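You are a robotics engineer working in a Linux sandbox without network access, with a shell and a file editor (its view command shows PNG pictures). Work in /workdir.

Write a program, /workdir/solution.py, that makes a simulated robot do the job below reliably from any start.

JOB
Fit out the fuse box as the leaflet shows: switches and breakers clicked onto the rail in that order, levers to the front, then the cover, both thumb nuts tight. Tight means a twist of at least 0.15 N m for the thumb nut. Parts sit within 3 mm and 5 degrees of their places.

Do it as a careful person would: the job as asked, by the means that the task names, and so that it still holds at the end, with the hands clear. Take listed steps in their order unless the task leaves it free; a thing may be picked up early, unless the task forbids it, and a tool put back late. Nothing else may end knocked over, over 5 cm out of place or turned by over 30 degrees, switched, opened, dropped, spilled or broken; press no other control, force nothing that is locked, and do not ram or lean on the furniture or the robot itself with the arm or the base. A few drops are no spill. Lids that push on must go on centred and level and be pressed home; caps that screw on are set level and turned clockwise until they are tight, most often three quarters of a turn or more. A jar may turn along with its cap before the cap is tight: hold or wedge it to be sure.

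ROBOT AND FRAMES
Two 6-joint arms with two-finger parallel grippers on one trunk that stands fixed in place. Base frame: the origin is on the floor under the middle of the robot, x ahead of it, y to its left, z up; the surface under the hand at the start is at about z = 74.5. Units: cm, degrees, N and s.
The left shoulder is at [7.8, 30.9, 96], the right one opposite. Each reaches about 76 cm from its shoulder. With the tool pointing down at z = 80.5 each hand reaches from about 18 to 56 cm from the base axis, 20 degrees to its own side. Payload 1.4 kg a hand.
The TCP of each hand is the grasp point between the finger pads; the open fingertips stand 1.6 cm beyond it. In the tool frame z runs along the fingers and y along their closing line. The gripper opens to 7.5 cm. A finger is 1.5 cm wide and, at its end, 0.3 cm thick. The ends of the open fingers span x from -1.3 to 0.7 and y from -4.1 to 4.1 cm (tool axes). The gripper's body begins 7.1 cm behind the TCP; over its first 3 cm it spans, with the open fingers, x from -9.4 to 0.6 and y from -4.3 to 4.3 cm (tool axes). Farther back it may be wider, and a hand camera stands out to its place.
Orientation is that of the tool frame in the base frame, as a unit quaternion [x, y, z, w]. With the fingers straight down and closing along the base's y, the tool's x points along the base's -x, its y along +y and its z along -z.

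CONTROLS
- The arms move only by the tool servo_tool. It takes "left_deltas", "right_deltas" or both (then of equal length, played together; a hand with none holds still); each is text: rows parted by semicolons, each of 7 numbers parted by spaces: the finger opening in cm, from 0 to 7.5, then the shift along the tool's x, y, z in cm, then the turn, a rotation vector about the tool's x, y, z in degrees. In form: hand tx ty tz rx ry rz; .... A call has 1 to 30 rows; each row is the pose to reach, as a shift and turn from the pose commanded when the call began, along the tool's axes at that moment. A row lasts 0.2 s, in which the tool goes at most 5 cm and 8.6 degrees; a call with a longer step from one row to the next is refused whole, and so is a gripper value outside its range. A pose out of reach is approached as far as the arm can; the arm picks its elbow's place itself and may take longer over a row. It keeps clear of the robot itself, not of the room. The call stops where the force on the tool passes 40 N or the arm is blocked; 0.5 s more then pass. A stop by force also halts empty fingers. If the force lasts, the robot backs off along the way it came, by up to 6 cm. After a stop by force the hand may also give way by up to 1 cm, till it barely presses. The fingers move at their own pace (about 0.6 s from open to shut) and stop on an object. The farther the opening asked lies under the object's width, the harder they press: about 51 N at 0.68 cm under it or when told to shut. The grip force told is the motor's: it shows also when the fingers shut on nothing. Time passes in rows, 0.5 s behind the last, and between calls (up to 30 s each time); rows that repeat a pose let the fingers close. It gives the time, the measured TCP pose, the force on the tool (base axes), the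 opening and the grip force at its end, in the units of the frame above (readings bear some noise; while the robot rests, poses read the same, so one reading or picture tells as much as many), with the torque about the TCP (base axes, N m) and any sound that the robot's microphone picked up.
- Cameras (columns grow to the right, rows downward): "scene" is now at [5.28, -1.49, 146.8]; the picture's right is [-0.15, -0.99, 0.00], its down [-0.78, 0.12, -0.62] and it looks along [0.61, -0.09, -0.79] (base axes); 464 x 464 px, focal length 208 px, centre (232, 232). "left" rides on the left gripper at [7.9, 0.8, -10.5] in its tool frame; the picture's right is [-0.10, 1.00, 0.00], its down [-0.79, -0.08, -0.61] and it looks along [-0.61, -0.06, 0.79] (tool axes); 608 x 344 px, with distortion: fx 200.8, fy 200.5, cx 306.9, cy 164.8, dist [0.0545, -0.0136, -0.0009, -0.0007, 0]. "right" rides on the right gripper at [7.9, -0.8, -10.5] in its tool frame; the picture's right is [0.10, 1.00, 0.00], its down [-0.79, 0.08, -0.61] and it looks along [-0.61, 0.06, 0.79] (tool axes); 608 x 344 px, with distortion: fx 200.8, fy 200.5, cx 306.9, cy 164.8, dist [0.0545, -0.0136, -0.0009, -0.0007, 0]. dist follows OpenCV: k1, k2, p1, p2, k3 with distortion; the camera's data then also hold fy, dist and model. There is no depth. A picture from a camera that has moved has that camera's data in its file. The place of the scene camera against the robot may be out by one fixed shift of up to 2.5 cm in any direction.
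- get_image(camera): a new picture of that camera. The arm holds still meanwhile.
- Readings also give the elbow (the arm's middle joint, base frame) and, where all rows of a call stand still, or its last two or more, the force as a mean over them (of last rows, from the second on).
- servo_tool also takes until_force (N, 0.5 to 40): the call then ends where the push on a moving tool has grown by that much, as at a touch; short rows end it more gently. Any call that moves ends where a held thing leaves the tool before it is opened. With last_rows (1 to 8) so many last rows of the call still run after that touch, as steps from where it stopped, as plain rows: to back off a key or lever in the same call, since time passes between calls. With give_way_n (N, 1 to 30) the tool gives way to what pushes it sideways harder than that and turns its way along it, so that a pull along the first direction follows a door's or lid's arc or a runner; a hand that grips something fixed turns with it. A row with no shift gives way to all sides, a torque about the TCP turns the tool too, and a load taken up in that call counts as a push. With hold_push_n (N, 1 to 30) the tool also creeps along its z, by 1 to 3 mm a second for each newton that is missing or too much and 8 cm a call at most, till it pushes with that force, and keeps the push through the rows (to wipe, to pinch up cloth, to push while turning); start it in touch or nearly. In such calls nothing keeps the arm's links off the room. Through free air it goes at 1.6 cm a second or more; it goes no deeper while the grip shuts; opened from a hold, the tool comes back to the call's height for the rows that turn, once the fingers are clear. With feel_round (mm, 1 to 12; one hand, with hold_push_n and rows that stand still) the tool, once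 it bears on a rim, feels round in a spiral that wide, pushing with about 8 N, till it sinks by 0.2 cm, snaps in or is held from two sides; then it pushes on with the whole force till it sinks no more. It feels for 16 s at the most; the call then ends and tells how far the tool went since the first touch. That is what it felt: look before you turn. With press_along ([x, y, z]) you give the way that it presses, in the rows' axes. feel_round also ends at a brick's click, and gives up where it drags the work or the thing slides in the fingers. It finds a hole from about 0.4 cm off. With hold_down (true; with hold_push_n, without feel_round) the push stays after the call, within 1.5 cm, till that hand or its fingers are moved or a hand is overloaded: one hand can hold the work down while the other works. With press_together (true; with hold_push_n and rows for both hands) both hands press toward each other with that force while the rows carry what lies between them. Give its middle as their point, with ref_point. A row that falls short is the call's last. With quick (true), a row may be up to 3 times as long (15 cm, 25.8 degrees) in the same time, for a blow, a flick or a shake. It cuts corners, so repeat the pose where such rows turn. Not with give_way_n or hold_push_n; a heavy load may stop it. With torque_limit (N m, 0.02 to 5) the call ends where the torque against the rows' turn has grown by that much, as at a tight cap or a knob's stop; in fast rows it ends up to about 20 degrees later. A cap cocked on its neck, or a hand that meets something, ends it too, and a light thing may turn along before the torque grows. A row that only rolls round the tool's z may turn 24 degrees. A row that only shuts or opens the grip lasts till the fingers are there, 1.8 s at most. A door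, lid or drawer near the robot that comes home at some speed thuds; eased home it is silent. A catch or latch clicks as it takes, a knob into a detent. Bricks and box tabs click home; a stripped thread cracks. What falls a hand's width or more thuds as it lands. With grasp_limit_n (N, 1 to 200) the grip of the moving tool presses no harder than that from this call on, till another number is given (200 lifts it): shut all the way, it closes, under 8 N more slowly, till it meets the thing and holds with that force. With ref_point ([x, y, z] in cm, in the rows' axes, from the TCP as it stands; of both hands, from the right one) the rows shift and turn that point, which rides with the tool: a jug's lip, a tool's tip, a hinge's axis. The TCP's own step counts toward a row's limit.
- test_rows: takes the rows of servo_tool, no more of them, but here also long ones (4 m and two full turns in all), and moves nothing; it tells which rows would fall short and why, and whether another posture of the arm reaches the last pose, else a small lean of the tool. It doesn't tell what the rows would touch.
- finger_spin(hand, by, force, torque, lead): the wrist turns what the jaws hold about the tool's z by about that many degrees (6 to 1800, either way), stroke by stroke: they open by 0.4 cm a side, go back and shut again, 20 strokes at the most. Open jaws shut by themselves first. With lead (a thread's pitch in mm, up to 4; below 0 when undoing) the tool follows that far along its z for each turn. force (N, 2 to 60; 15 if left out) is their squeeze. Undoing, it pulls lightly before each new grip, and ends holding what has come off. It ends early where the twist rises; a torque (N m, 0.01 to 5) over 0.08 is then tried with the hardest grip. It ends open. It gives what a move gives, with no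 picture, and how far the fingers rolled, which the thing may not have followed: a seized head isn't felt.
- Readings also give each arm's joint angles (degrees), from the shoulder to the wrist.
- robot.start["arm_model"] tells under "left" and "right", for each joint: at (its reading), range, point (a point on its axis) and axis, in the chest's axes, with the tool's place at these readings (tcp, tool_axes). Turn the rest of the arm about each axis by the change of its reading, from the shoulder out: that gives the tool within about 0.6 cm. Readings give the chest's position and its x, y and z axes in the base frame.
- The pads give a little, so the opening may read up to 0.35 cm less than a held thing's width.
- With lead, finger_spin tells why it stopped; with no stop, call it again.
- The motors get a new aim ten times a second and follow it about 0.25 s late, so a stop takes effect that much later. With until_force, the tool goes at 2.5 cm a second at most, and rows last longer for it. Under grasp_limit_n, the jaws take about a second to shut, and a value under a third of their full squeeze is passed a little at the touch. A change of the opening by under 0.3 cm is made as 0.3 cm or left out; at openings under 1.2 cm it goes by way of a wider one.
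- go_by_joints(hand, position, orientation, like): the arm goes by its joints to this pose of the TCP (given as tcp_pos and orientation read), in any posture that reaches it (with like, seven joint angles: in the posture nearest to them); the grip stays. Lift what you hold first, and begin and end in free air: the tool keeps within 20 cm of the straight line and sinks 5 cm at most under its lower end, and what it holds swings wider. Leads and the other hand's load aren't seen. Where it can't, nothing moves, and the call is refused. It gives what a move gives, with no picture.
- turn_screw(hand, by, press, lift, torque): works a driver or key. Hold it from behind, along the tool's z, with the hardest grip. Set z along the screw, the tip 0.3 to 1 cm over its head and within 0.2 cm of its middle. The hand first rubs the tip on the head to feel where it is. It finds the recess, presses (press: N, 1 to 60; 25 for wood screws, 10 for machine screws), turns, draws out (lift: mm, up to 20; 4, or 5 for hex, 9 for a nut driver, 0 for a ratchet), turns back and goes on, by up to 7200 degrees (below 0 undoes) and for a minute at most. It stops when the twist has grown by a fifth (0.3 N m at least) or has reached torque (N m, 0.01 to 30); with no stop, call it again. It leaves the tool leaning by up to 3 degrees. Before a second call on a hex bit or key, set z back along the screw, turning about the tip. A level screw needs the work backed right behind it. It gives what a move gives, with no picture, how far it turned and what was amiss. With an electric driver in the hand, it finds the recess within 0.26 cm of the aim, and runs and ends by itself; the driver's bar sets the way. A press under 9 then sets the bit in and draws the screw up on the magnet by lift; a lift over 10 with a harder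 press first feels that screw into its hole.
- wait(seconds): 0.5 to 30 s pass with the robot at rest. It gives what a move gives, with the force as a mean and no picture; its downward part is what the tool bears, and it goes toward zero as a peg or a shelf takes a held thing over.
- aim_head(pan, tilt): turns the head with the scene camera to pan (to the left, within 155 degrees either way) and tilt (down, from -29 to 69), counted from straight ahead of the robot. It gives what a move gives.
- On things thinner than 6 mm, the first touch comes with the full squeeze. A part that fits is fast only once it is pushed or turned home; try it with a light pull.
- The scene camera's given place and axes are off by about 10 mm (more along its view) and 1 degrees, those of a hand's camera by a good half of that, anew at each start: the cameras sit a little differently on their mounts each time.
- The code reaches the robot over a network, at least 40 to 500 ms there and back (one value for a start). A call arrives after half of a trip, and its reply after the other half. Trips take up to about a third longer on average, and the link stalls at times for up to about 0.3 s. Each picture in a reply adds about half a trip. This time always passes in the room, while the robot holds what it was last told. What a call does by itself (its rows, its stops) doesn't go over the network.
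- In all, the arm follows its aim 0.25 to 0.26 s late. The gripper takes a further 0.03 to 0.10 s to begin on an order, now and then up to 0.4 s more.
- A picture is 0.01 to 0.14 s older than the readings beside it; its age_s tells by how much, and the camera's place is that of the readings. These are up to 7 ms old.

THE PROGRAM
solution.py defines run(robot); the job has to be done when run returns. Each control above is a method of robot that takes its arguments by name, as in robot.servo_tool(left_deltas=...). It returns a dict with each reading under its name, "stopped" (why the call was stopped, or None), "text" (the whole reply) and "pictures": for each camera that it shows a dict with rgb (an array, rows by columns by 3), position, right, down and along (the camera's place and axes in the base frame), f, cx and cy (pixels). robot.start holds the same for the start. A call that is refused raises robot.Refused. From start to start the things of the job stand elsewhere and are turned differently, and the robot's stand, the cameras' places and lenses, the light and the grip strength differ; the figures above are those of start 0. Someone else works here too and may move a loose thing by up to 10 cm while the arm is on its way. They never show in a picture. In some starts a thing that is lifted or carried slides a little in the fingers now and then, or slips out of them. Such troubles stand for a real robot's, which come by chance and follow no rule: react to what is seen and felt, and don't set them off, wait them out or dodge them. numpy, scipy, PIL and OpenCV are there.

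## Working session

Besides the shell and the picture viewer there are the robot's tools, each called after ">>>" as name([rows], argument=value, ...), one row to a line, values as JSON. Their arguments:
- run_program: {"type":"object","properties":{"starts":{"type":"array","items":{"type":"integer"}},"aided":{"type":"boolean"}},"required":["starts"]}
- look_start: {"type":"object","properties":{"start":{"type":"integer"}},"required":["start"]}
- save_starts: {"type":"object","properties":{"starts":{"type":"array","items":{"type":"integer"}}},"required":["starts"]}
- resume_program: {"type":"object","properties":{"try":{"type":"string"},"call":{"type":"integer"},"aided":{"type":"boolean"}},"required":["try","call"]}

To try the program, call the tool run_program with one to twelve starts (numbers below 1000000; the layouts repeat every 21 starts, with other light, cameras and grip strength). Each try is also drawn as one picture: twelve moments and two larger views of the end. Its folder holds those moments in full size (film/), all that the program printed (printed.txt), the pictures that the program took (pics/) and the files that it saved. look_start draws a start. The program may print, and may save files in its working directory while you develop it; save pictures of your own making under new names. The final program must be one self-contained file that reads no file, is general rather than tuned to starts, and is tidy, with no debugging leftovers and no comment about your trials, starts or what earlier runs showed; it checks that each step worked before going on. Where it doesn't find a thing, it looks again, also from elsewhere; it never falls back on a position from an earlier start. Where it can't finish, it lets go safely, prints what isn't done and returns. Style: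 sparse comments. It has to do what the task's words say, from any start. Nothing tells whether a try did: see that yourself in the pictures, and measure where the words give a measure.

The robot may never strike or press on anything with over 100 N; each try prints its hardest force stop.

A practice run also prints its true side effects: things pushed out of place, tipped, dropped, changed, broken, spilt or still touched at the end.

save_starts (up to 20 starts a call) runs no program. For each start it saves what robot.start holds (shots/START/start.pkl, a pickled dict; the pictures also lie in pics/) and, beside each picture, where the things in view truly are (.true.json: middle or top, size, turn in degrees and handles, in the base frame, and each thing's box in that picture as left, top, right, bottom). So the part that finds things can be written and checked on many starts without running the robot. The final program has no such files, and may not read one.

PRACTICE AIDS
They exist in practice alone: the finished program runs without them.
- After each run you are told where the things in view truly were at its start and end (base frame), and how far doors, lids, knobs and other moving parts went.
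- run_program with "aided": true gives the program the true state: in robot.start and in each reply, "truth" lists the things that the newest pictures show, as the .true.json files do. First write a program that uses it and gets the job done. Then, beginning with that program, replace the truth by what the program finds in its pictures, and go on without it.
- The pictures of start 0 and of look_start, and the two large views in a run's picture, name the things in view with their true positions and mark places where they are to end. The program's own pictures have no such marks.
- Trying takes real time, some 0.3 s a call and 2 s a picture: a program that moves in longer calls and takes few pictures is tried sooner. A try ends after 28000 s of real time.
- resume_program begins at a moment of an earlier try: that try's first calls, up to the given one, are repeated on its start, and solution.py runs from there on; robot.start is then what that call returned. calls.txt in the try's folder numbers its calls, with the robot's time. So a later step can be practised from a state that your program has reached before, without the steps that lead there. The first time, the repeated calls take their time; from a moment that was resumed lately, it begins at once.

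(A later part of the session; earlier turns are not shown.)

```bash
cd /workdir && cat src/d_view.py src/e_hand.py src/f_belief.py src/g_arm.py
```

```text
# ---------------------------------------------------------------- pictures

class View:
    """A picture as an ideal pinhole camera would have taken it."""

    def __init__(self, picture):
        image = np.asarray(picture["rgb"], np.float32)
        h, w = image.shape[:2]
        self.f, self.centre = picture["f"], np.array([picture["cx"], picture["cy"]]) - 0.5
        self.free = np.ones((h, w), np.uint8)
        if picture.get("dist") is not None:
            ideal = np.array([[self.f, 0, self.centre[0]], [0, self.f, self.centre[1]], [0, 0, 1]])
            lens = ideal.copy()
            lens[1, 1] = picture.get("fy", self.f)
            maps = cv2.initUndistortRectifyMap(lens, np.asarray(picture["dist"], float), None, ideal, (w, h), cv2.CV_32FC1)
            image = cv2.remap(image, *maps, cv2.INTER_CUBIC, borderMode=cv2.BORDER_REPLICATE)
            self.free = cv2.remap(self.free, *maps, cv2.INTER_NEAREST)
        self.free = cv2.erode(self.free, np.ones((5, 5), np.uint8), borderValue=0)
        self.image, self.blurs = self._balanced(np.clip(image, 0, 255)), {}

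    @staticmethod
    def _balanced(image):
        pixels = cv2.blur(image, (5, 5))[::4, ::4].reshape(-1, 3)
        pixels = pixels[pixels.mean(1) >= np.median(pixels.mean(1))] + 1
        tints = pixels / pixels.mean(1, keepdims=True)
        cast = np.median(tints, axis=0)
        for _ in range(3):
            off = np.linalg.norm(tints - cast, axis=1)
            cast = tints[off <= np.median(off)].mean(0)
        return (image * (140 / np.median(pixels) / cast)).astype(np.float32)

    def blurred(self, sigma):
        if sigma not in self.blurs:
            self.blurs[sigma] = cv2.GaussianBlur(self.image, (0, 0), sigma) @ OPPONENT
        return self.blurs[sigma]

    def pixels(self, points):
        return self.f * points[..., :2] / np.maximum(points[..., 2:], 0.5) + self.centre

    def rays(self, pixels):
        pixels = np.asarray(pixels, float)
        return np.concatenate([(pixels - self.centre) / self.f, np.ones(pixels.shape[:-1] + (1,))], -1)

    def shows(self, pixels):
        h, w = self.free.shape
        u, v = np.clip(np.rint(pixels), 0, (w - 1, h - 1)).astype(int).T
        return self.free[v, u].T > 0

    def hide(self, points, margin):
        hull = cv2.convexHull(np.rint(np.clip(self.pixels(points), -3000, 3000)).astype(np.int32))
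        cv2.fillConvexPoly(self.free, hull, 0)
        cv2.polylines(self.free, [hull], True, 0, 2 * margin)

    def sample(self, pixels, image=None):
        grid = pixels.reshape(len(pixels), -1, 2).astype(np.float32)
        found = cv2.remap(self.image if image is None else image, grid, None, cv2.INTER_LINEAR,
                          borderMode=cv2.BORDER_REPLICATE)
        return found.reshape(pixels.shape[:-1] + (-1,))

    def across(self, points, directions):
        """Pixels of edge points and the edges' normals in the picture."""
        at = self.pixels(points)
        along = unit(self.pixels(points + 0.01 * directions) - at)
        return at, along[:, ::-1] * (-1, 1)

    def find_edges(self, at, normal, step, reach):
        """Offset and strength of the best edge on each normal; step is the expected change of colour, or 0."""
        offsets = np.arange(-np.ceil(reach) - 1.5, np.ceil(reach) + 1.6, 0.5)
        along = normal[:, ::-1] * (1, -1)
        grid = (at[:, None, None] + offsets[:, None, None] * normal[:, None, None]
                + np.array([[-1.3], [0], [1.3]]) * along[:, None, None])
        profile = self.sample(grid).mean(2) @ OPPONENT
        change = (profile[:, 4:] - profile[:, :-4] + profile[:, 3:-1] - profile[:, 1:-3]) / 1.5
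        known = np.abs(step).any(1)
        strength = np.where(known[:, None], np.einsum("nsc,nc->ns", change, step), np.linalg.norm(change, axis=2))
        left, mid, right = strength[:, :-2], strength[:, 1:-1], strength[:, 2:]
        offsets = offsets[3:-3]
        merit = np.where((mid >= left) & (mid > right) & (mid > 0), np.sqrt(np.abs(mid)), 0)
        merit = merit * np.exp(-0.5 * (offsets / reach) ** 2)
        each, best = np.arange(len(at)), merit.argmax(1)
        left, mid, right = left[each, best], mid[each, best], right[each, best]
        fine = np.clip(0.25 * (right - left) / np.maximum(2 * mid - left - right, 1e-6), -0.25, 0.25)
        return offsets[best] + fine, np.where(merit[each, best] > 0, mid, 0)

    def slopes(self, points, normal, origin):
        """How edge points move along their normals per shift and turn about origin (camera axes)."""
        g = np.c_[normal, -(normal * points[:, :2]).sum(1) / points[:, 2]] * self.f / points[:, 2:]
        return np.c_[g, np.cross(points - origin, g)]


OPPONENT = np.array([[1 / 3, 1 / 3, 1 / 3], [0.7, -0.7, 0], [0.45, 0.45, -0.9]], np.float32).T


class Outline:
    """The edges that a shape at pose T (camera frame) shows among other bodies."""

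    def __init__(self, view, shape, T, others=()):
        marks = shape.marks_from(inv(T)[:3, 3])
        points = carry(T, shape.points(marks))
        keep = (points[:, 2] > 3) & view.shows(view.pixels(points))
        keep &= np.linalg.norm(np.cross(unit(points), marks[:, 4:] @ T[:3, :3].T), axis=1) > 0.25
        marks, points = marks[keep], points[keep]
        bodies = [(shape, T)] + list(others)
        keep = cast_all(bodies, points / points[:, 2:])[0] > points[:, 2] - 0.06
        marks, points = marks[keep], points[keep]
        at, normal = view.across(points, marks[:, 4:] @ T[:3, :3].T)
        (d0, c0, n0), (d1, c1, n1) = (cast_all(bodies, view.rays(at + k * normal)) for k in (-0.9, 0.9))
        step = (c1 - c0) @ OPPONENT
        sure = (np.abs(step[:, 0]) > 62) | (np.linalg.norm(step[:, 1:], axis=1) > 25)
        step[:, 0] *= np.where(np.abs(step[:, 0]) > 66, 1, 0.4)
        keep = (np.abs(step[:, 0]) > 5) | sure | (np.abs((n0 * n1).sum(1)) < 0.7) | (np.abs(d0 - d1) > 0.9)
        keep &= np.minimum(d0, d1) > points[:, 2] - 1.2
        self.marks, self.sure = marks[keep], sure[keep]
        self.worth = np.where(sure, 1, 0.5 * (np.maximum(c0, c1).max(1) > 60))[keep]
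        self.points, self.directions = shape.points(self.marks), self.marks[:, 4:]
        self.step = (unit(step) * sure[:, None])[keep]

    def match(self, view, T, reach):
        """Slopes, offsets and weights of the edges found near this outline at pose T."""
        points = carry(T, self.points)
        if not len(points):
            return np.zeros((0, 6)), np.zeros(0), np.zeros(0)
        at, normal = view.across(points, self.directions @ T[:3, :3].T)
        offset, strength = view.find_edges(at, normal, self.step, reach)
        weight = np.clip((strength - 3.5) / 14, 0, 1) * np.where(self.sure, 1, 0.5) * view.shows(at)
        return view.slopes(points, normal, T[:3, 3]), offset, weight

    def scores(self, view, turns, places, blur):
        """How well each of many poses agrees with the blurred picture."""
        some = np.flatnonzero(self.sure) if blur > 1.5 and self.sure.sum() > 20 else np.arange(len(self.sure))
        some = some[np.linspace(0, len(some) - 1, min(len(some), 300)).astype(int)]
        points = self.points[some] @ turns.transpose(0, 2, 1) + places[:, None]
        at = view.pixels(points)
        along = unit(view.pixels(points + 0.01 * self.directions[some] @ turns.transpose(0, 2, 1)) - at)
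        side = along[..., ::-1] * (-1, 1) * (0.6 + blur)
        image = view.blurred(0.7 * blur)
        change = view.sample(at + side, image) - view.sample(at - side, image)
        size = np.linalg.norm(change, axis=2)
        agree = (change * self.step[some]).sum(2)
        agree = np.where(self.sure[some], agree * np.abs(agree) / (size + 1e-6), 0.35 * size)
        return (agree / (size + 20) * view.shows(at)).mean(1)


def robust(offset, scale):
    return np.clip(1 - (offset / scale) ** 2, 0, 1) ** 2


def search(view, shape, T, spread, others=(), blurs=(5, 3.5, 2.5, 1.8, 1.2, 0.9), count=500):
    """Best pose near T; spread is a matrix that maps unit noise to steps in camera axes."""
    outline = Outline(view, shape, T, others)
    if len(outline.points) < 10:
        return T
    random = np.random.default_rng(0)
    kept, width = np.zeros((1, spread.shape[1])), 1.0
    for k, blur in enumerate(blurs):
        n = count * (4 if k == 0 else 1)
        tries = kept[random.integers(len(kept), size=n)] + width * random.normal(size=(n, kept.shape[1]))
        tries = np.vstack([kept, tries])
        steps = tries @ spread.T
        score = outline.scores(view, Rotation.from_rotvec(steps[:, 3:]).as_matrix() @ T[:3, :3],
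                               T[:3, 3] + steps[:, :3], blur)
        score -= 0.001 * (tries ** 2).sum(1)
        kept, width = tries[np.argsort(-score)[:20]], width * (0.4 if k == 0 else 0.62)
    return nudged(T, spread @ kept[0])


class Fit:
    """A shape's pose in the camera, refined on the picture's edges; prior is an information matrix."""

    def __init__(self, view, shape, T, others=(), prior=None, expected=None, reaches=(4, 3, 2, 1.5)):
        prior = np.diag([0.3] * 3 + [30] * 3) if prior is None else prior
        expected = T if expected is None else expected
        for k, reach in enumerate(reaches):
            if k in (0, len(reaches) - 2):
                outline = Outline(view, shape, T, others)
            slopes, offset, weight = outline.match(view, T, reach)
            step, pull = np.zeros(6), prior @ gap(T, expected)
            for scale in (2, 1.4, 1, 0.8):
                w = weight * robust(offset - slopes @ step, scale * reach)
                self.information = (slopes.T * w) @ slopes
                step = np.linalg.solve(self.information + prior, (slopes.T * w) @ offset + pull)
            T = nudged(T, step)
        self.T, self.outline = T, outline
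        self.rest = (slopes.T * w) @ (offset - slopes @ step)
        self.hits = (np.abs(offset - slopes @ step) < 0.9) & (weight > 0.1)
        self.count = outline.worth.sum()
        self.quality = outline.worth @ self.hits / max(self.count, min(30, 150 * shape.spacing))

    def pull(self, expected):
        """The edges' pull on a pose, to go with the information matrix."""
        return self.information @ gap(expected, self.T) + self.rest


# Corners of a finger's outline in the tool frame, y counted from the pad, and samples per edge.
FINGER = np.array([[0.6, 2.49, -5.2], [0.53, 2.08, -4.0], [0.49, 0.73, -0.66], [0.55, 0.31, 1.6], [0.82, -0.07, 1.62],
                   [-0.66, -0.035, 1.63], [-2.79, 0.07, -0.6], [-4.44, 0.195, -2.4]])
FINGER_SAMPLES = (3, 12, 6, 1, 2, 8, 8)


class Fingers(Outline):
    def __init__(self, opening):
        points, directions = [], []
        for side in (1, -1):
            corners = (FINGER + Y * opening / 2) * (1, side, 1)
            for a, b, n in zip(corners, corners[1:], FINGER_SAMPLES):
                points.append(np.linspace(a, b, n + 2)[1:-1])
                directions.append(np.tile(unit(b - a) * side, (n, 1)))
        self.points, self.directions = np.vstack(points), np.vstack(directions)
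        self.sure = np.ones(len(self.points), bool)
        self.step = np.tile(X, (len(self.points), 1))


def camera_pose(picture):
    axes = np.array([picture["right"], picture["down"], picture["along"]]).T
    return pose(Rotation.from_matrix(axes).as_matrix(), picture["position"])


class HandCamera:
    """Finds from the fingers' outlines where the tool lies in the camera's frame."""
    PRIOR = np.diag(1 / np.array([0.4, 0.4, 0.7] + [0.6 * DEG] * 3) ** 2)

    def __init__(self, picture, read, opening):
        self.nominal = self.tool = inv(camera_pose(picture)) @ read
        self.samples = []
        self.calibrate(picture, opening)

    def calibrate(self, picture, opening):
        self.samples.append((View(picture), Fingers(opening)))
        random, T = np.random.default_rng(0), self.nominal.copy()
        for blur, width in ((4, 0.6), (2.5, 0.25), (1.5, 0.1)):
            places = T[:3, 3] + width * random.normal(size=(1500, 3)) * (1, 1, 1.5)
            turns = np.tile(T[:3, :3], (len(places), 1, 1))
            T[:3, 3] = places[np.argmax(sum(fingers.scores(view, turns, places, blur) for view, fingers in self.samples))]
        for reach in (4, 3, 3, 2, 2, 1.5, 1.5):
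            slopes, offset, weight = map(np.concatenate, zip(*(f.match(view, T, reach) for view, f in self.samples)))
            weighted = slopes.T * weight * robust(offset, 1.2 * reach) * 4 / np.sqrt(len(self.samples))
            T = nudged(T, np.linalg.solve(weighted @ slopes + self.PRIOR,
                                          weighted @ offset + self.PRIOR @ gap(T, self.nominal)))
        self.tool = T

    def view(self, picture, opening):
        view = View(picture)
        blade = np.vstack([FINGER[:3], FINGER[6:], [(0.8, 0, -0.6), (0.8, 0, -6), (-9, 0.3, -4.5), (-9, 2.5, -6)]])
        for side, part in itertools.product((1, -1), (blade, FINGER[2:7])):
            view.hide(carry(self.tool, (part + Y * opening / 2) * (1, side, 1)), 3)
        half = max(5.0, opening / 2 + 2.6)
        view.hide(carry(self.tool, list(itertools.product((-9.4, 0.7), (-half, half), (-11, -5.2)))), 3)
        return view


# ---------------------------------------------------------------- what is known, and how well

def spreads(x, y, z, roll, pitch, yaw):
    return np.diag([x, y, z, roll * DEG, pitch * DEG, yaw * DEG]) ** 2


MODEL_ERROR = spreads(0.02, 0.02, 0.02, 0.1, 0.1, 0.1)


def both(turn):
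    return np.kron(np.eye(2), turn)


def lever(offset):
    """Maps a step of a body about one point to its step about another, offset from the first."""
    return np.block([[np.eye(3), np.cross(np.eye(3), offset).T], [np.zeros((3, 3)), np.eye(3)]])


class Belief:
    """A Kalman filter over the things' poses and the errors of the arms' readings."""

    def __init__(self):
        self.members, self.cov = [], np.zeros((0, 0))

    def reset(self, member, cov):
        if member not in self.members:
            member.slot = slice(len(self.cov), len(self.cov) + len(cov))
            self.members.append(member)
            self.cov = np.pad(self.cov, (0, len(cov)))
        self.fade(member.slot, 0, cov)

    def fade(self, slot, kept, noise):
        self.cov[slot] *= kept
        self.cov[:, slot] *= kept
        self.cov[slot, slot] += noise

    def slopes(self, *parts):
        rows = np.zeros((6, len(self.cov)))
        for member, block in parts:
            rows[:, member.slot] = block
        return rows

    def update(self, rows, pull, information):
        gain = self.cov @ rows.T @ np.linalg.inv(np.eye(6) + information @ (rows @ self.cov @ rows.T + MODEL_ERROR))
        self.cov = self.cov - gain @ information @ rows @ self.cov
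        self.cov = (self.cov + self.cov.T) / 2
        for member in self.members:
            member.correct(gain[member.slot] @ pull)


class Thing:
    """T is its pose in the base frame or, while an arm holds it, in that arm's tool frame."""

    def __init__(self, name, shape, grips=(), weight=0.0, stances=(np.eye(4),)):
        self.name, self.shape, self.grips, self.weight = name, shape, grips, weight
        self.stances = [shift(z=-carry(turn, shape.skin)[:, 2].min()) @ turn for turn in stances]
        self.stances = [shift(*-carry(T, shape.middle)[:2]) @ T for T in self.stances]
        self.T = self.holder = self.grip = None

    def correct(self, step):
        if self.T is not None:
            self.T = nudged(self.T, step)

    @property
    def place(self):
        return self.holder.tool @ self.T if self.holder else self.T

    @property
    def middle(self):
        return carry(self.place, self.shape.middle)


# ---------------------------------------------------------------- arms

UPPER_ARM, FOREARM, ELBOW_BEND = 26.4, 25.224, 13.76
WRIST = np.array([-4.4, 0, -16.63])
JOINT_RANGES = np.array([[-100, 100], [-40, 118], [24, 168], [-87, 87], [-80, 80], [-117, 117]])
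EMPTY = 0.4
STIFFNESS = np.array([8000, 8000, 8000, 1000, 1000, 1000]) * DEG  # N cm per degree


class Linkage:
    """Kinematics of one arm, with angles in degrees, counted alike on both sides."""

    def __init__(self, base):
        self.base = np.asarray(base, float)

    def frames(self, q):
        """The tool's pose, and a point and the axis of each joint."""
        links = ((self.base, Z, q[0]), (2 * X, Y, q[1]), (UPPER_ARM * Z, Y, q[2] - ELBOW_BEND),
                 (FOREARM * Z, Y, q[3] + ELBOW_BEND), (7.4 * Z, -X, q[4]), ((0, 0, 0), -Z, q[5]))
        T, points, axes = np.eye(4), [], []
        for offset, axis, angle in links:
            T = T @ shift(*offset) @ spin(axis, angle)
            points.append(T[:3, 3])
            axes.append(T[:3, :3] @ axis)
        return T @ shift(*-WRIST), np.array(points), np.array(axes)

    def joints(self, T):
        """Joint angles for one or many tool poses; beyond reach the elbow's angle goes on falling."""
        x, z = T[..., :3, 0], T[..., :3, 2]
        wrist = T[..., :3, 3] + T[..., :3, :3] @ WRIST - self.base
        out = unit(wrist * (1, 1, 0))
        pitch = np.arctan2((z * out).sum(-1), z[..., 2]) % (2 * np.pi)
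        sin, cos = np.sin(pitch), np.cos(pitch)
        r, h = (wrist * out).sum(-1) - 2 - 7.4 * sin, wrist[..., 2] - 7.4 * cos
        stretch = (r ** 2 + h ** 2 - UPPER_ARM ** 2 - FOREARM ** 2) / (2 * UPPER_ARM * FOREARM)
        bend = np.arccos(np.clip(stretch, -1, 1))
        lift = np.arctan2(r, h) - np.arctan2(FOREARM * np.sin(bend), UPPER_ARM + FOREARM * np.cos(bend))
        elbow = bend + ELBOW_BEND * DEG
        hinge = sin[..., None] * Z - cos[..., None] * out
        twist = np.arctan2((np.cross(hinge, x) * z).sum(-1), -(hinge * x).sum(-1))
        return np.stack([np.arctan2(out[..., 1], out[..., 0]), lift, elbow - np.maximum(stretch - 1, 0),
                         pitch - lift - elbow, np.arcsin((z * np.cross(Z, out)).sum(-1)), twist], -1) / DEG

    def margin(self, T):
        """About how many cm of error the joints' ranges leave room for."""
        q = self.joints(T)
        return np.minimum((q - JOINT_RANGES[:, 0]) / (1, 1, 3, 1, 1, 1), JOINT_RANGES[:, 1] - q).min(-1) / 4

    def leaned(self, T, margin=1.0):
        """T with the fingers swung outward as far as it takes to reach it."""
        if self.margin(T) >= margin:
            return T
        side = unit(np.cross(T[:3, 3] + T[:3, :3] @ WRIST - self.base, Z))
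        tries = np.array([pose(rot(side * lean * DEG) @ T[:3, :3], T[:3, 3]) for lean in range(60)])
        return tries[np.argmax(np.minimum(self.margin(tries), margin))]

    def sweep(self, T, goal):
        """Poses on the way that the joints take by themselves."""
        q, to = self.joints(T), self.joints(goal)
        return [self.frames(angles)[0] for angles in np.linspace(q, to, int(np.abs(to - q).max() / 3) + 2)]

    def error_slopes(self, T):
        """How joint offsets (degrees) and sag under weight move the tool."""
        tool, points, axes = self.frames(self.joints(T))
        slopes = np.r_[np.cross(axes, tool[:3, 3] - points).T, axes.T] * DEG
        weights = ((1.5, points[1:3].mean(0), 1), (1, points[2:4].mean(0), 2), (0.5, points[4], 3),
                   (1, carry(tool, (-4, 0, -10)), 5))
        load = [sum(mass * np.cross(Z, at - points[j]) @ axes[j] for mass, at, link in weights if link >= j)
                for j in range(1, 5)]
        return np.c_[slopes, slopes[:, 1:5] * load / (80, 50, 10, 10)]


class Arm:
    ERRORS = np.diag([0.6, 1.2, 1.2, 3, 2.5, 3] + [0.7] * 4 + [0.5] * 3 + [0.1] * 3 + [0.4 * DEG] * 3) ** 2
    PLAY = spreads(0.08, 0.08, 0.06, 0.2, 0.2, 0.2)

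    def __init__(self, robot, side, belief):
        self.robot, self.side, self.belief, self.held, self.busy = robot, side, belief, None, True
        points = robot.start["arm_model"][side]["point"]
        self.links = Linkage(np.r_[points[0][:2], points[1][2]] + robot.start["chest position"])
        self.home_slopes = self.links.error_slopes(shift(*self.links.base + (30, 0, -6)) @ pointing())
        self.home_slopes[3:] = 0
        self.errors = np.zeros(len(self.ERRORS) + 6)
        belief.reset(self, block_diag(self.ERRORS, self.PLAY))
        self.read = np.eye(4)
        self.note(robot.start)
        self.command, self.opening, self.trim, self.heard = self.read, 7.5, np.zeros(3), ""
        self.camera = HandCamera(robot.start["pictures"][side], self.read, self.width)

    def note(self, reply):
        read = pose(Rotation.from_quat(reply[self.side + "_orientation"]).as_matrix(), reply[self.side + "_tcp_pos"])
        distance, angle = apart(self.read, read)
        kept = np.exp(-0.1 - distance / 8 - angle / 30)
        self.errors[-6:] *= kept
        self.belief.fade(slice(self.slot.stop - 6, self.slot.stop), kept, (1 - kept ** 2) * self.PLAY)
        self.reply, self.read = reply, read
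        self.width, self.force = reply[self.side + "_grip_width"], np.array(reply[self.side + "_force"])

    def correct(self, step):
        self.errors += step

    def slopes(self, read):
        return np.c_[self.links.error_slopes(read) - self.home_slopes, np.eye(6, 3), both(read[:3, :3]), np.eye(6)]

    @property
    def tool(self):
        """Where the tool truly is."""
        return nudged(self.read, self.slopes(self.read) @ self.errors)

    def reading_for(self, tool):
        read = tool
        for _ in range(3):
            read = nudged(tool, -self.slopes(read) @ self.errors)
        return read

    def play(self, commands, opening=None):
        self.opening = self.opening if opening is None else opening
        for first in range(0, len(commands), 30):
            rows = [inv(self.command) @ T for T in commands[first:first + 30]]
            text = "; ".join(" ".join(f"{value:.4f}" for value in (self.opening, *T[:3, 3], *rotvec(T[:3, :3]) / DEG))
                             for T in rows)
            self.note(self.robot.servo_tool(**{self.side + "_deltas": text}))
            self.heard += "".join(line for line in self.reply["text"].splitlines() if line.startswith("heard"))
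            self.command = commands[first + len(rows) - 1]
            if self.reply["stopped"] or "as far as the arm can" in self.reply["text"]:
                self.command = self.read
            if self.reply["stopped"] or (self.held and self.width < EMPTY):
                raise Setback(self.reply["stopped"] or f"the {self.held.name} left the fingers")

    def steps(self, commands, pace):
        """Evenly spaced rows along a chain of commands."""
        chain = [self.command] + list(commands)
        lengths = [np.max(np.divide(apart(a, b), (pace, min(7.5, 3 * pace)))) + 1e-6 for a, b in zip(chain, chain[1:])]
        reached = np.r_[0, np.cumsum(lengths)]
        marks = np.interp(np.linspace(0, reached[-1], int(reached[-1]) + 2), reached, range(len(chain)))[1:-1]
        return [nudged(chain[int(m)], gap(chain[int(m)], chain[int(m) + 1]) * (m % 1)) for m in marks] + chain[-1:]

    def command_for(self, tool, force=(0, 0, 0), at=None):
        """The command under which the soft joints keep this pose while the tool bears its load and pushes."""
        read = self.links.leaned(shift(*self.trim) @ self.reading_for(tool), 0.1)
        if self.links.margin(read) < -0.3:
            raise Setback("a pose is out of reach")
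        q = self.links.joints(read)
        _, points, axes = self.links.frames(q)
        torques = np.cross((tool[:3, 3] if at is None else at) - points, force)
        if self.held:
            middle = carry(tool @ self.held.T, self.held.shape.middle)
            torques = torques + np.cross(middle - points, self.held.weight * Z)
        q += (torques * axes).sum(1) / STIFFNESS
        return self.links.frames(np.clip(q, *JOINT_RANGES.T))[0]

    def move(self, *tools, force=(0, 0, 0), at=None, pace=1.5, rest=0, opening=None):
        rows = self.steps([self.command_for(tool, force, at) for tool in tools], pace)
        self.play(rows + rows[-1:] * rest, opening)

    def push(self, tool, forces, at=None, pace=1.5, rest=0):
        rows = self.steps([self.command_for(tool, force, at) for force in forces], pace)
        self.play(rows + rows[-1:] * rest)

    def settle(self, tool, point=(0, 0, 0), within=0.12, tries=3):
        """Goes to a pose in free air and trims away what a point of the tool falls short by; tells the rest."""
        for left in range(tries, -1, -1):
            self.move(tool, rest=1)
            short = carry(tool, point) - carry(self.tool, point)
            if not left or not within < np.linalg.norm(short) < 1.5:
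                return np.linalg.norm(short)
            self.trim = np.clip(self.trim + 0.8 * short, -0.9, 0.9)

    def fingers(self, opening):
        self.play([self.command] * 2, opening)
```

```bash
cd /workdir && cat src/h_see.py src/i_move.py src/j_plan.py src/k_handle.py src/m_job.py
```

```text
# ---------------------------------------------------------------- looking

GOOD_FIT = 0.6
FLAT_SLACKS = spreads(0.08, 0.08, 0, 0, 0, 0.25), spreads(0.9, 0.9, 0, 0, 0, 3)
LOOSE_SLACKS = spreads(0.1, 0.1, 0.02, 0.1, 0.1, 0.6), spreads(0.6, 0.6, 0.3, 4, 4, 6)
HELD_SLACKS = spreads(0.15, 0.02, 0.15, 0.3, 1.5, 0.3), spreads(0.6, 0.05, 0.6, 3, 10, 3)


class Bench:
    """The things on the table, as far as they have been seen."""

    def __init__(self, robot):
        self.robot, self.belief = robot, Belief()
        self.arms = self.left, self.right = [Arm(robot, side, self.belief) for side in ("left", "right")]
        upright, sides = [np.eye(4)], [spin(X, 90), spin(X, -90), spin(Y, 90), spin(Y, -90)]
        self.box, self.cover = Thing("fuse box", box_shape(), weight=10), Thing("cover", cover_shape(), cover_grips(), 1.2)
        self.rack, self.tray = Thing("breaker board", breaker_board_shape()), Thing("cover board", cover_board_shape())
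        self.breakers = [Thing(name, breaker_shape(name), breaker_grips(WIDTHS[name]), 0.6 * WIDTHS[name], upright + sides)
                         for name in LEAFLET_ORDER]
        self.nuts = [Thing("thumb nut", nut_shape(), nut_grips(), 0, upright + [spin(Y, 85), spin(Y, 180)]) for _ in range(2)]
        self.things = [self.box, self.cover, self.rack, self.tray] + self.breakers + self.nuts
        self.fixtures = [(Shape([((-20, 16), span(45), (80, 90), DARK), ((-20, 10), span(8), (90, 150), DARK)]), np.eye(4))]

    def put(self, thing, T, cov, holder=None):
        thing.T, thing.holder = T, holder
        self.belief.reset(thing, cov)

    def known(self, *but):
        return [thing for thing in self.things if thing.T is not None and thing not in but]

    def picture(self, arm):
        picture = self.robot.get_image(camera=arm.side)["pictures"][arm.side]
        if not arm.held and arm.width > 4 and len(arm.camera.samples) < 4:
            arm.camera.calibrate(picture, arm.width)
        return arm.camera.view(picture, arm.width)

    def track(self, arm, view, thing):
        """Finds a thing near where it should be; a good fit goes into the belief."""
        camera = arm.camera.tool @ inv(arm.tool)
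        expected = camera @ thing.place
        if thing.holder:
            rows = self.belief.slopes((thing, both(arm.camera.tool[:3, :3])))
            slacks, about = HELD_SLACKS, lever(thing.T[:3, 3] - PAD)
        else:
            moved = lever(thing.T[:3, 3] - arm.tool[:3, 3]) @ arm.slopes(arm.read)
            rows = both(camera[:3, :3]) @ self.belief.slopes((thing, np.eye(6)), (arm, -moved))
            slacks, about = LOOSE_SLACKS if thing.grips else FLAT_SLACKS, lever(thing.T[:3, 3] - thing.middle)
        others = [(other.shape, camera @ other.place) for other in self.known(thing)]
        own, best, to_beat = rows[:, thing.slot] @ about, None, GOOD_FIT
        for slack in slacks:
            cov = rows @ self.belief.cov @ rows.T + own @ slack @ own.T + MODEL_ERROR
            prior = np.linalg.inv(cov)
            T = search(view, thing.shape, expected, np.linalg.cholesky(cov), others)
            fit = Fit(view, thing.shape, T, others, prior, expected)
            step = gap(expected, fit.T)
            if fit.quality > to_beat and step @ prior @ step < 45:
                best, to_beat = (fit, slack), fit.quality
            if to_beat > 0.78 or fit.count < 12:
                break
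            to_beat += 0.07
        if best:
            fit, slack = best
            self.belief.fade(thing.slot, 1, about @ slack @ about.T)
            self.belief.update(rows, fit.pull(expected), fit.information)
        return best is not None

    def look(self, arm, *things):
        """Those of the things that a new picture shows where they should be."""
        view = self.picture(arm)
        return [thing for thing in things if thing.T is not None and self.track(arm, view, thing)]

    def landmarks(self, point):
        return [thing for thing in self.known() if not thing.grips and np.linalg.norm(thing.middle - point) < 25]

    def check(self, arm, *things):
        """Looks at things that have to be seen, with the landmarks round them."""
        around = [thing for thing in self.landmarks(arm.tool[:3, 3]) if thing not in things]
        seen = self.look(arm, *sorted(around + list(things), key=lambda thing: (not thing.holder, bool(thing.grips))))
        for thing in things:
            if thing not in seen:
                raise Setback(f"the {thing.name} is not where it should be")


# ---------------------------------------------------------------- moving about

class Mover(Bench):
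    def room(self, points, but=(), most=3.0):
        """How far points are from the table and from what stands on it."""
        flat = points.reshape(-1, 3)
        room = np.minimum(flat[:, 2] - TABLE_Z, most)
        for shape, T in self.fixtures + [(thing.shape, thing.place) for thing in self.known(*but)]:
            room = np.minimum(room, shape.distance(carry(inv(T), flat), most))
        return room.reshape(points.shape[:-1])

    def clearance(self, tools, opening, but=(), load=None):
        points, extra = hand_points(round(opening, 1))
        if load:
            skin = carry(load.T, load.shape.skin[::3])
            points, extra = np.vstack([points, skin]), np.r_[extra, 0.05 * np.linalg.norm(skin, axis=1)]
        return (self.room(carry_each(np.array(tools), points), (*but, load), 4) - extra).min()

    def travel(self, arm, goal, opening=None):
        """Rises as far as the things in the way demand, crosses, and comes down to the goal."""
        for other in self.arms:
            if other is not arm and other.busy:
                self.park(other)
        arm.busy, arm.trim = True, np.zeros(3)
        start, goal = arm.tool, arm.links.leaned(goal)
        for height in np.arange(min(start[2, 3], goal[2, 3]), TABLE_Z + 30, 2):
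            up, down = ([arm.links.leaned(shift(z=rise) @ T) for rise in np.linspace(0, max(height - T[2, 3], 0), 6)]
                        for T in (start, goal))
            across = arm.links.sweep(up[-1], down[-1])
            if self.clearance(across, max(arm.width, opening or 0), load=arm.held) > 1.8:
                break
        else:
            raise Setback("no free way for the arm")
        if up[-1][2, 3] > start[2, 3] + 1:
            arm.move(*up[1:], pace=2)
        arm.move(*across, pace=3 if arm.held else 4, opening=opening)
        if down[-1][2, 3] > goal[2, 3] + 0.01:
            arm.move(*down[::-1], pace=2)

    def park(self, arm):
        arm.busy = False
        self.travel(arm, shift(*arm.links.base * (1, 1.45, 1) + (19, 0, 1)) @ pointing(), None if arm.held else 7.5)
        arm.busy = False

    def vantage(self, arm, point, distance=24.0, turn=0.0, lean=0.0):
        """A tool pose from which the hand's camera sees a point clear of the fingers."""
        out = point - arm.links.base
        bearing = np.arctan2(out[1], out[0]) / DEG
        aim = inv(arm.camera.tool)[:3, 3] + distance * np.array([-0.37, 0, 0.93])
        tools = np.array([standing(*point, bearing) @ spin(Y, -more) @ pointing(turn - bearing) @ shift(*-aim)
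                          for more in np.arange(lean, 55, 3)])
        return tools[np.argmax(np.minimum(arm.links.margin(tools), 1.5))]

    def nearer_arm(self, point):
        return self.left if point[1] > 0 else self.right


# ---------------------------------------------------------------- choosing grips

def way_in(tool):
    """The upward direction between the fingers, along which they come and go."""
    return unit(Z - tool[2, 1] * tool[:3, 1])


def raised(tool, height):
    return shift(*height * way_in(tool)) @ tool


class Plan:
    """The cheapest chain of grips, with rests on the table between them, that brings a part to its goal."""
    START, GOAL, REGRIP = 0, 1, 4.0

    def __init__(self, bench, thing, goal):
        self.bench, self.thing = bench, thing
        self.holds = [(arm, grip) for arm in bench.arms for grip in thing.grips]
        if thing.holder:
            self.holds.append((thing.holder, self.present_grip()))
        self.poses = np.array([thing.place, goal] + self.rests())
        self.costs = self.rough_costs()
        self.costs[self.GOAL, [not grip.final for _, grip in self.holds]] = np.inf
        self.openings = {}
        while True:
            chain = self.cheapest()
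            untried = [link for link in chain if link not in self.openings]
            if not untried:
                break
            if len(self.openings) > 1500:
                raise Setback(f"no free way to grip the {thing.name}")
            for link in untried:
                self.weigh(*link)
        self.arm, self.grip = self.holds[chain[0][1]]
        self.opening = self.openings[chain[0]]
        stop = chain[0 if thing.holder else 1][0]
        self.rest = None if stop == self.GOAL else self.poses[stop]

    def present_grip(self):
        grip, T = self.thing.grip, inv(self.thing.T)
        slid, turned = apart(grip.T @ shift(*PAD), T @ shift(*PAD))
        return Grip(T, grip.width, 0, grip.final and slid < 0.8 and turned < 25)

    def rests(self):
        sides = [thing.T[1, 3] for thing in self.bench.known() if not thing.grips]
        spots = np.array(list(itertools.product(range(28, 52, 3), np.arange(min(sides), max(sides) + 9, 3), [TABLE_Z])))
        room = np.full(len(spots), 15.0)
        for other in self.bench.known(self.thing):
            local = carry(inv(other.place), spots + 0.7 * Z)
            room = np.minimum(room, other.shape.distance(local, 15))
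        merit = np.where(room > np.ptp(self.thing.shape.skin, axis=0).max() / 2 + 1, np.minimum(room, 10), -np.inf)
        merit -= 0.04 * np.linalg.norm(spots - self.thing.middle, axis=1) + 0.05 * (spots[:, 0] - 39) ** 2
        chosen = []
        while len(chosen) < 5 and merit.max() > -np.inf:
            chosen.append(spots[merit.argmax()])
            merit[np.linalg.norm(spots - chosen[-1], axis=1) < 12] = -np.inf
        return [standing(*spot, yaw) @ stance
                for spot in chosen for stance in self.thing.stances[:3] for yaw in range(0, 360, 20)]

    def rough_costs(self):
        """Cost of each hold at each pose, by reach, lean and the table alone."""
        costs = np.empty((len(self.poses), len(self.holds)))
        for k, (arm, grip) in enumerate(self.holds):
            tools = self.poses @ grip.T
            tools[self.START] = self.poses[self.START] @ grip.taking
            points, extra = hand_points(round(grip.width + 1, 1))
            lowest = (tools[:, 2, :3] @ points.T - extra).min(1) + tools[:, 2, 3] - TABLE_Z
            margin = np.minimum(arm.links.margin(tools), arm.links.margin(shift(z=2.5) @ tools) + 0.3)
            cost = grip.cost + np.maximum(2.2 - margin, 0) ** 2 + 1.5 * (1 + tools[:, 2, 2])
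            cost += np.abs(arm.links.joints(tools)[:, 4:]).sum(1) / 400
            costs[:, k] = np.where((lowest > 0.02) & (margin > 0.6) & (np.abs(tools[:, 2, 1]) < 0.75), cost, np.inf)
        return costs

    def cheapest(self):
        """Pairs of pose and hold, in the order in which they come."""
        onward = np.where(np.arange(len(self.poses)) == self.GOAL, 0, np.inf)
        usable = len(self.holds) - bool(self.thing.holder)
        for _ in range(4):
            holding = (self.costs + onward[:, None]).min(0)
            onward[2:] = self.REGRIP + (self.costs[2:] + holding)[:, :usable].min(1)
        chain, stop, hold = [], self.START, usable
        while stop != self.GOAL:
            if chain or not self.thing.holder:
                hold = (self.costs[stop] + holding)[:usable].argmin()
                chain.append((stop, hold))
            stop = (self.costs[:, hold] + onward).argmin()
            chain.append((stop, hold))
            if len(chain) > 10 or np.isinf(onward[stop] + sum(self.costs[link] for link in chain)):
                raise Setback(f"the {self.thing.name} can't be gripped where it is")
        return chain

    def weigh(self, stop, hold):
        """Adds what it costs that other things are near, and picks the opening that suits them."""
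        grip = self.holds[hold][1]
        tool = self.poses[stop] @ (grip.taking if stop == self.START else grip.T)
        tools = [raised(tool, height) for height in (0, 0.7, 1.5, 2.5, 4)]
        shut = self.bench.clearance(tools, grip.width, [self.thing])
        choices = []
        for play in (1.0, 0.7, 0.4):
            opening = min(grip.width + 2 * play, 7.5)
            choices.append((min(self.bench.clearance(tools, opening, [self.thing]), play - 0.2), opening))
        room, self.openings[stop, hold] = max(choices)
        room = min(room, shut)
        self.costs[stop, hold] += 6 * max(0.3 - room, 0) if room > 0.02 else np.inf


# ---------------------------------------------------------------- taking and leaving things

class Handler(Mover):
    def pick(self, thing, arm, grip, opening):
        def tool(height):
            return raised(thing.T @ grip.taking, height)

        planned = tool(0)
        depth = max((carry(thing.T, thing.shape.skin) - carry(planned, FINGERTIP[0])) @ way_in(planned))
        depth = float(np.clip(depth, 1.5, 4))
        self.travel(arm, tool(depth + 3), opening)
        self.check(arm, thing)
        if np.any(np.greater(apart(planned, tool(0)), (1.5, 8))):
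            raise Setback(f"the {thing.name} has moved")
        arm.settle(tool(depth), within=0.2, tries=2)
        self.check(arm, thing)
        arm.move(tool(depth - 0.3))
        if arm.settle(tool(0), within=0.15, tries=1) > 0.5:
            raise Setback(f"the fingers did not get round the {thing.name}")
        arm.fingers(0)
        if abs(arm.width - grip.width) > 0.6:
            raise Setback(f"the fingers missed the {thing.name}")
        self.hold(arm, thing, grip)
        arm.move(shift(z=2.5) @ arm.tool, pace=0.7)

    def hold(self, arm, thing, grip):
        """From here on the part rides with the tool, squared up by the pads."""
        T = inv(arm.tool) @ thing.T
        pad = T @ grip.T @ shift(*PAD)
        T = shift(y=-pad[1, 3]) @ spin(np.cross(pad[:3, 1], Y), 1 / DEG, pad[:3, 3]) @ T
        about = lever(T[:3, 3] - PAD)
        self.put(thing, T, about @ spreads(0.15, 0.05, 0.2, 1 + apart(grip.T, grip.taking)[1] / 2, 2, 1) @ about.T, arm)
        arm.held, thing.grip = thing, grip

    def release(self, arm, play=0.7):
        thing, tool = arm.held, arm.tool
        arm.held = None
        self.put(thing, thing.place, spreads(0.2, 0.2, 0.2, 1.5, 1.5, 1.5))
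        arm.move(tool)
        arm.fingers(min(arm.width + 2 * play, 7.5))
        arm.move(raised(tool, 2), arm.links.leaned(raised(tool, 4.5)), pace=1)

    def set_down(self, thing, rest):
        arm = thing.holder
        self.travel(arm, shift(z=3) @ rest @ inv(thing.T))
        self.look(arm, thing, *self.landmarks(rest[:3, 3]))
        arm.settle(shift(z=1) @ rest @ inv(thing.T), within=0.25, tries=1)
        arm.move(rest @ inv(thing.T), force=-2 * Z, pace=0.5, rest=1)
        self.release(arm, 1)
        self.look(arm, thing)

    def shove(self, arm, begin, end):
        """Takes the box along on the table, leaning into it as hard as its friction asks."""
        way = unit(end[:3, 3] - begin[:3, 3])
        force = 0.7 * self.box.weight
        try:
            arm.push(begin, [2 * way, 0.8 * force * way], pace=0.8)
            for _ in range(4):
                arm.move(end, force=force * way, pace=1, rest=2)
                short = (end[:3, 3] - arm.tool[:3, 3]) @ way
                if short < 1.2:
                    break
                force += min(0.7 * short, 4)
        finally:
            moved = (arm.tool[:3, 3] - begin[:3, 3]) * (1, 1, 0)
            self.put(self.box, shift(*moved) @ self.box.T, spreads(1, 1, 0.02, 0.05, 0.05, 4))
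        last = shift(*moved) @ pose(end[:3, :3], begin[:3, 3])
        arm.move(last, pace=2)
        return last

    def reach_box(self, touches, goal, opening, back=np.eye(4)):
        """Brings the arm that reaches best to one of these tool poses in the box's frame."""
        def reserve(choice):
            return min(*choice[0].links.margin(np.array([self.box.T, goal]) @ choice[1]), 2.5)

        arm, touch = max(((arm, touch) for touch in touches for arm in self.arms), key=reserve)
        self.travel(arm, shift(z=5) @ back @ self.box.T @ touch, opening)
        self.check(arm, self.box)
        if arm.settle(back @ self.box.T @ touch, tries=0) > 1.2:
            raise Setback("the hand did not get to the box's wall")
        return arm, touch

    def drag_box(self, *places):
        """Drags the open box by its front wall."""
        touches = [shift(-7.35, 0, RIM - 0.3) @ pointing(yaw, lean) for lean in (0, 12, 24) for yaw in (90, -90)]
        arm, touch = self.reach_box(touches, shift(*places[-1], TABLE_Z), 3)
        arm.fingers(0)
        for place in places:
            last = self.shove(arm, self.box.T @ touch, shift(*place, TABLE_Z) @ touch)
        arm.fingers(3)
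        arm.move(shift(z=4) @ last)

    def push_box(self, yaw, distance):
        """Pushes the box along yaw with shut fingers, off its middle if it has to be squared."""
        way = carry(spin(Z, yaw), X)
        aside = np.clip(yaw_of(self.box.T) * DEG * (200 / distance + 5), -4, 4)
        spot = spin(Z, yaw) @ shift(-abs(way @ (7.5, 13.5, 0)) - 0.9, aside, 5.6)
        touches = [spot @ spin(Y, -20) @ pointing(turn) for turn in (90, -90)]
        onward, back = shift(*distance * way), shift(*-1.3 * way)
        arm, touch = self.reach_box(touches, onward @ self.box.T, 0, back)
        arm.move(back @ self.shove(arm, self.box.T @ touch, onward @ self.box.T @ touch))


# ---------------------------------------------------------------- the job

WORK_PLACE = np.array([38.0, -2.0])


class Job(Handler):
    def goal(self, thing):
        if thing is self.cover:
            return self.box.T @ shift(z=RIM)
        if thing in self.nuts:
            return self.box.T @ shift(0, STUD_Y if thing is self.nuts[1] else -STUD_Y, STUD_TOP)
        return self.box.T @ shift(0, slot_y(thing.name), RAIL_TOP - GROOVE)

    def over(self, thing, height, aside=0.0):
        """The tool pose that holds a part over its place."""
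        return self.goal(thing) @ shift(0, -aside, height) @ inv(thing.T)

    def offset(self, thing):
        return inv(self.goal(thing)) @ thing.place

    def seat_breaker(self, part):
        arm, box = part.holder, self.box
        self.travel(arm, self.over(part, 8, 1))
        self.check(arm, part, box)
        arm.move(self.over(part, 6, 1), self.over(part, 4, 0.8))
        arm.settle(self.over(part, 3.4, 0.6), part.T[:3, 3], 0.2, 2)
        self.check(arm, part, box)
        height = 3.1 if part is self.breakers[-1] else 1.2
        arm.settle(self.over(part, height, 0.3), part.T[:3, 3], 0.15)
        back, left, foot = self.goal(part)[:3, (0, 1, 3)].T
        arm.move(self.over(part, height), force=left, at=foot + (height + 1.5) * Z, pace=0.5)
        arm.move(self.over(part, 0), force=left - 2.5 * Z, at=foot + 3 * Z, pace=0.4, rest=1)
        self.check(arm, part, box)
        if self.offset(part)[2, 3] > 0.3:
            arm.push(self.over(part, 0), [2 * k * back + left - 3 * Z for k in (1, -1, 0)], foot, pace=0.4, rest=1)
            self.check(arm, part, box)
        if np.any(np.abs(self.offset(part)[:3, 3]) > (0.25, 0.35, 0.36)):
            raise Setback(f"the {part.name} part did not drop onto the rail")
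        arm.heard = ""
        for force in (20, 28, 35):
            arm.push(self.over(part, 0), [0.5 * left - force * Z], foot, rest=2)
            if "snap" in arm.heard:
                break
        arm.push(self.over(part, 0), [-2 * Z], foot)
        self.release(arm)
        self.check(arm, part, box)

    def seat_cover(self, cover):
        arm, box = cover.holder, self.box
        self.travel(arm, self.over(cover, 4.5))
        self.check(arm, cover, box)
        for height in (2.8, 1.9, 1.9):
            arm.settle(self.over(cover, height), cover.T[:3, 3], 0.08)
            self.check(arm, cover, box)
        middle = self.goal(cover)[:3, 3]
        arm.move(self.over(cover, 0), force=-1.5 * Z, at=middle, pace=0.3, rest=2)
        self.check(arm, cover, box)
        for size in (1.5, 2.5):
            if self.offset(cover)[2, 3] > 0.2:
                arm.push(self.over(cover, 0), [(size * np.cos(a), size * np.sin(a), -1) for a in range(8)] + [-2 * Z], middle, pace=0.5, rest=2)
                self.check(arm, cover, box)
        self.release(arm)
        self.check(arm, cover, box)
```

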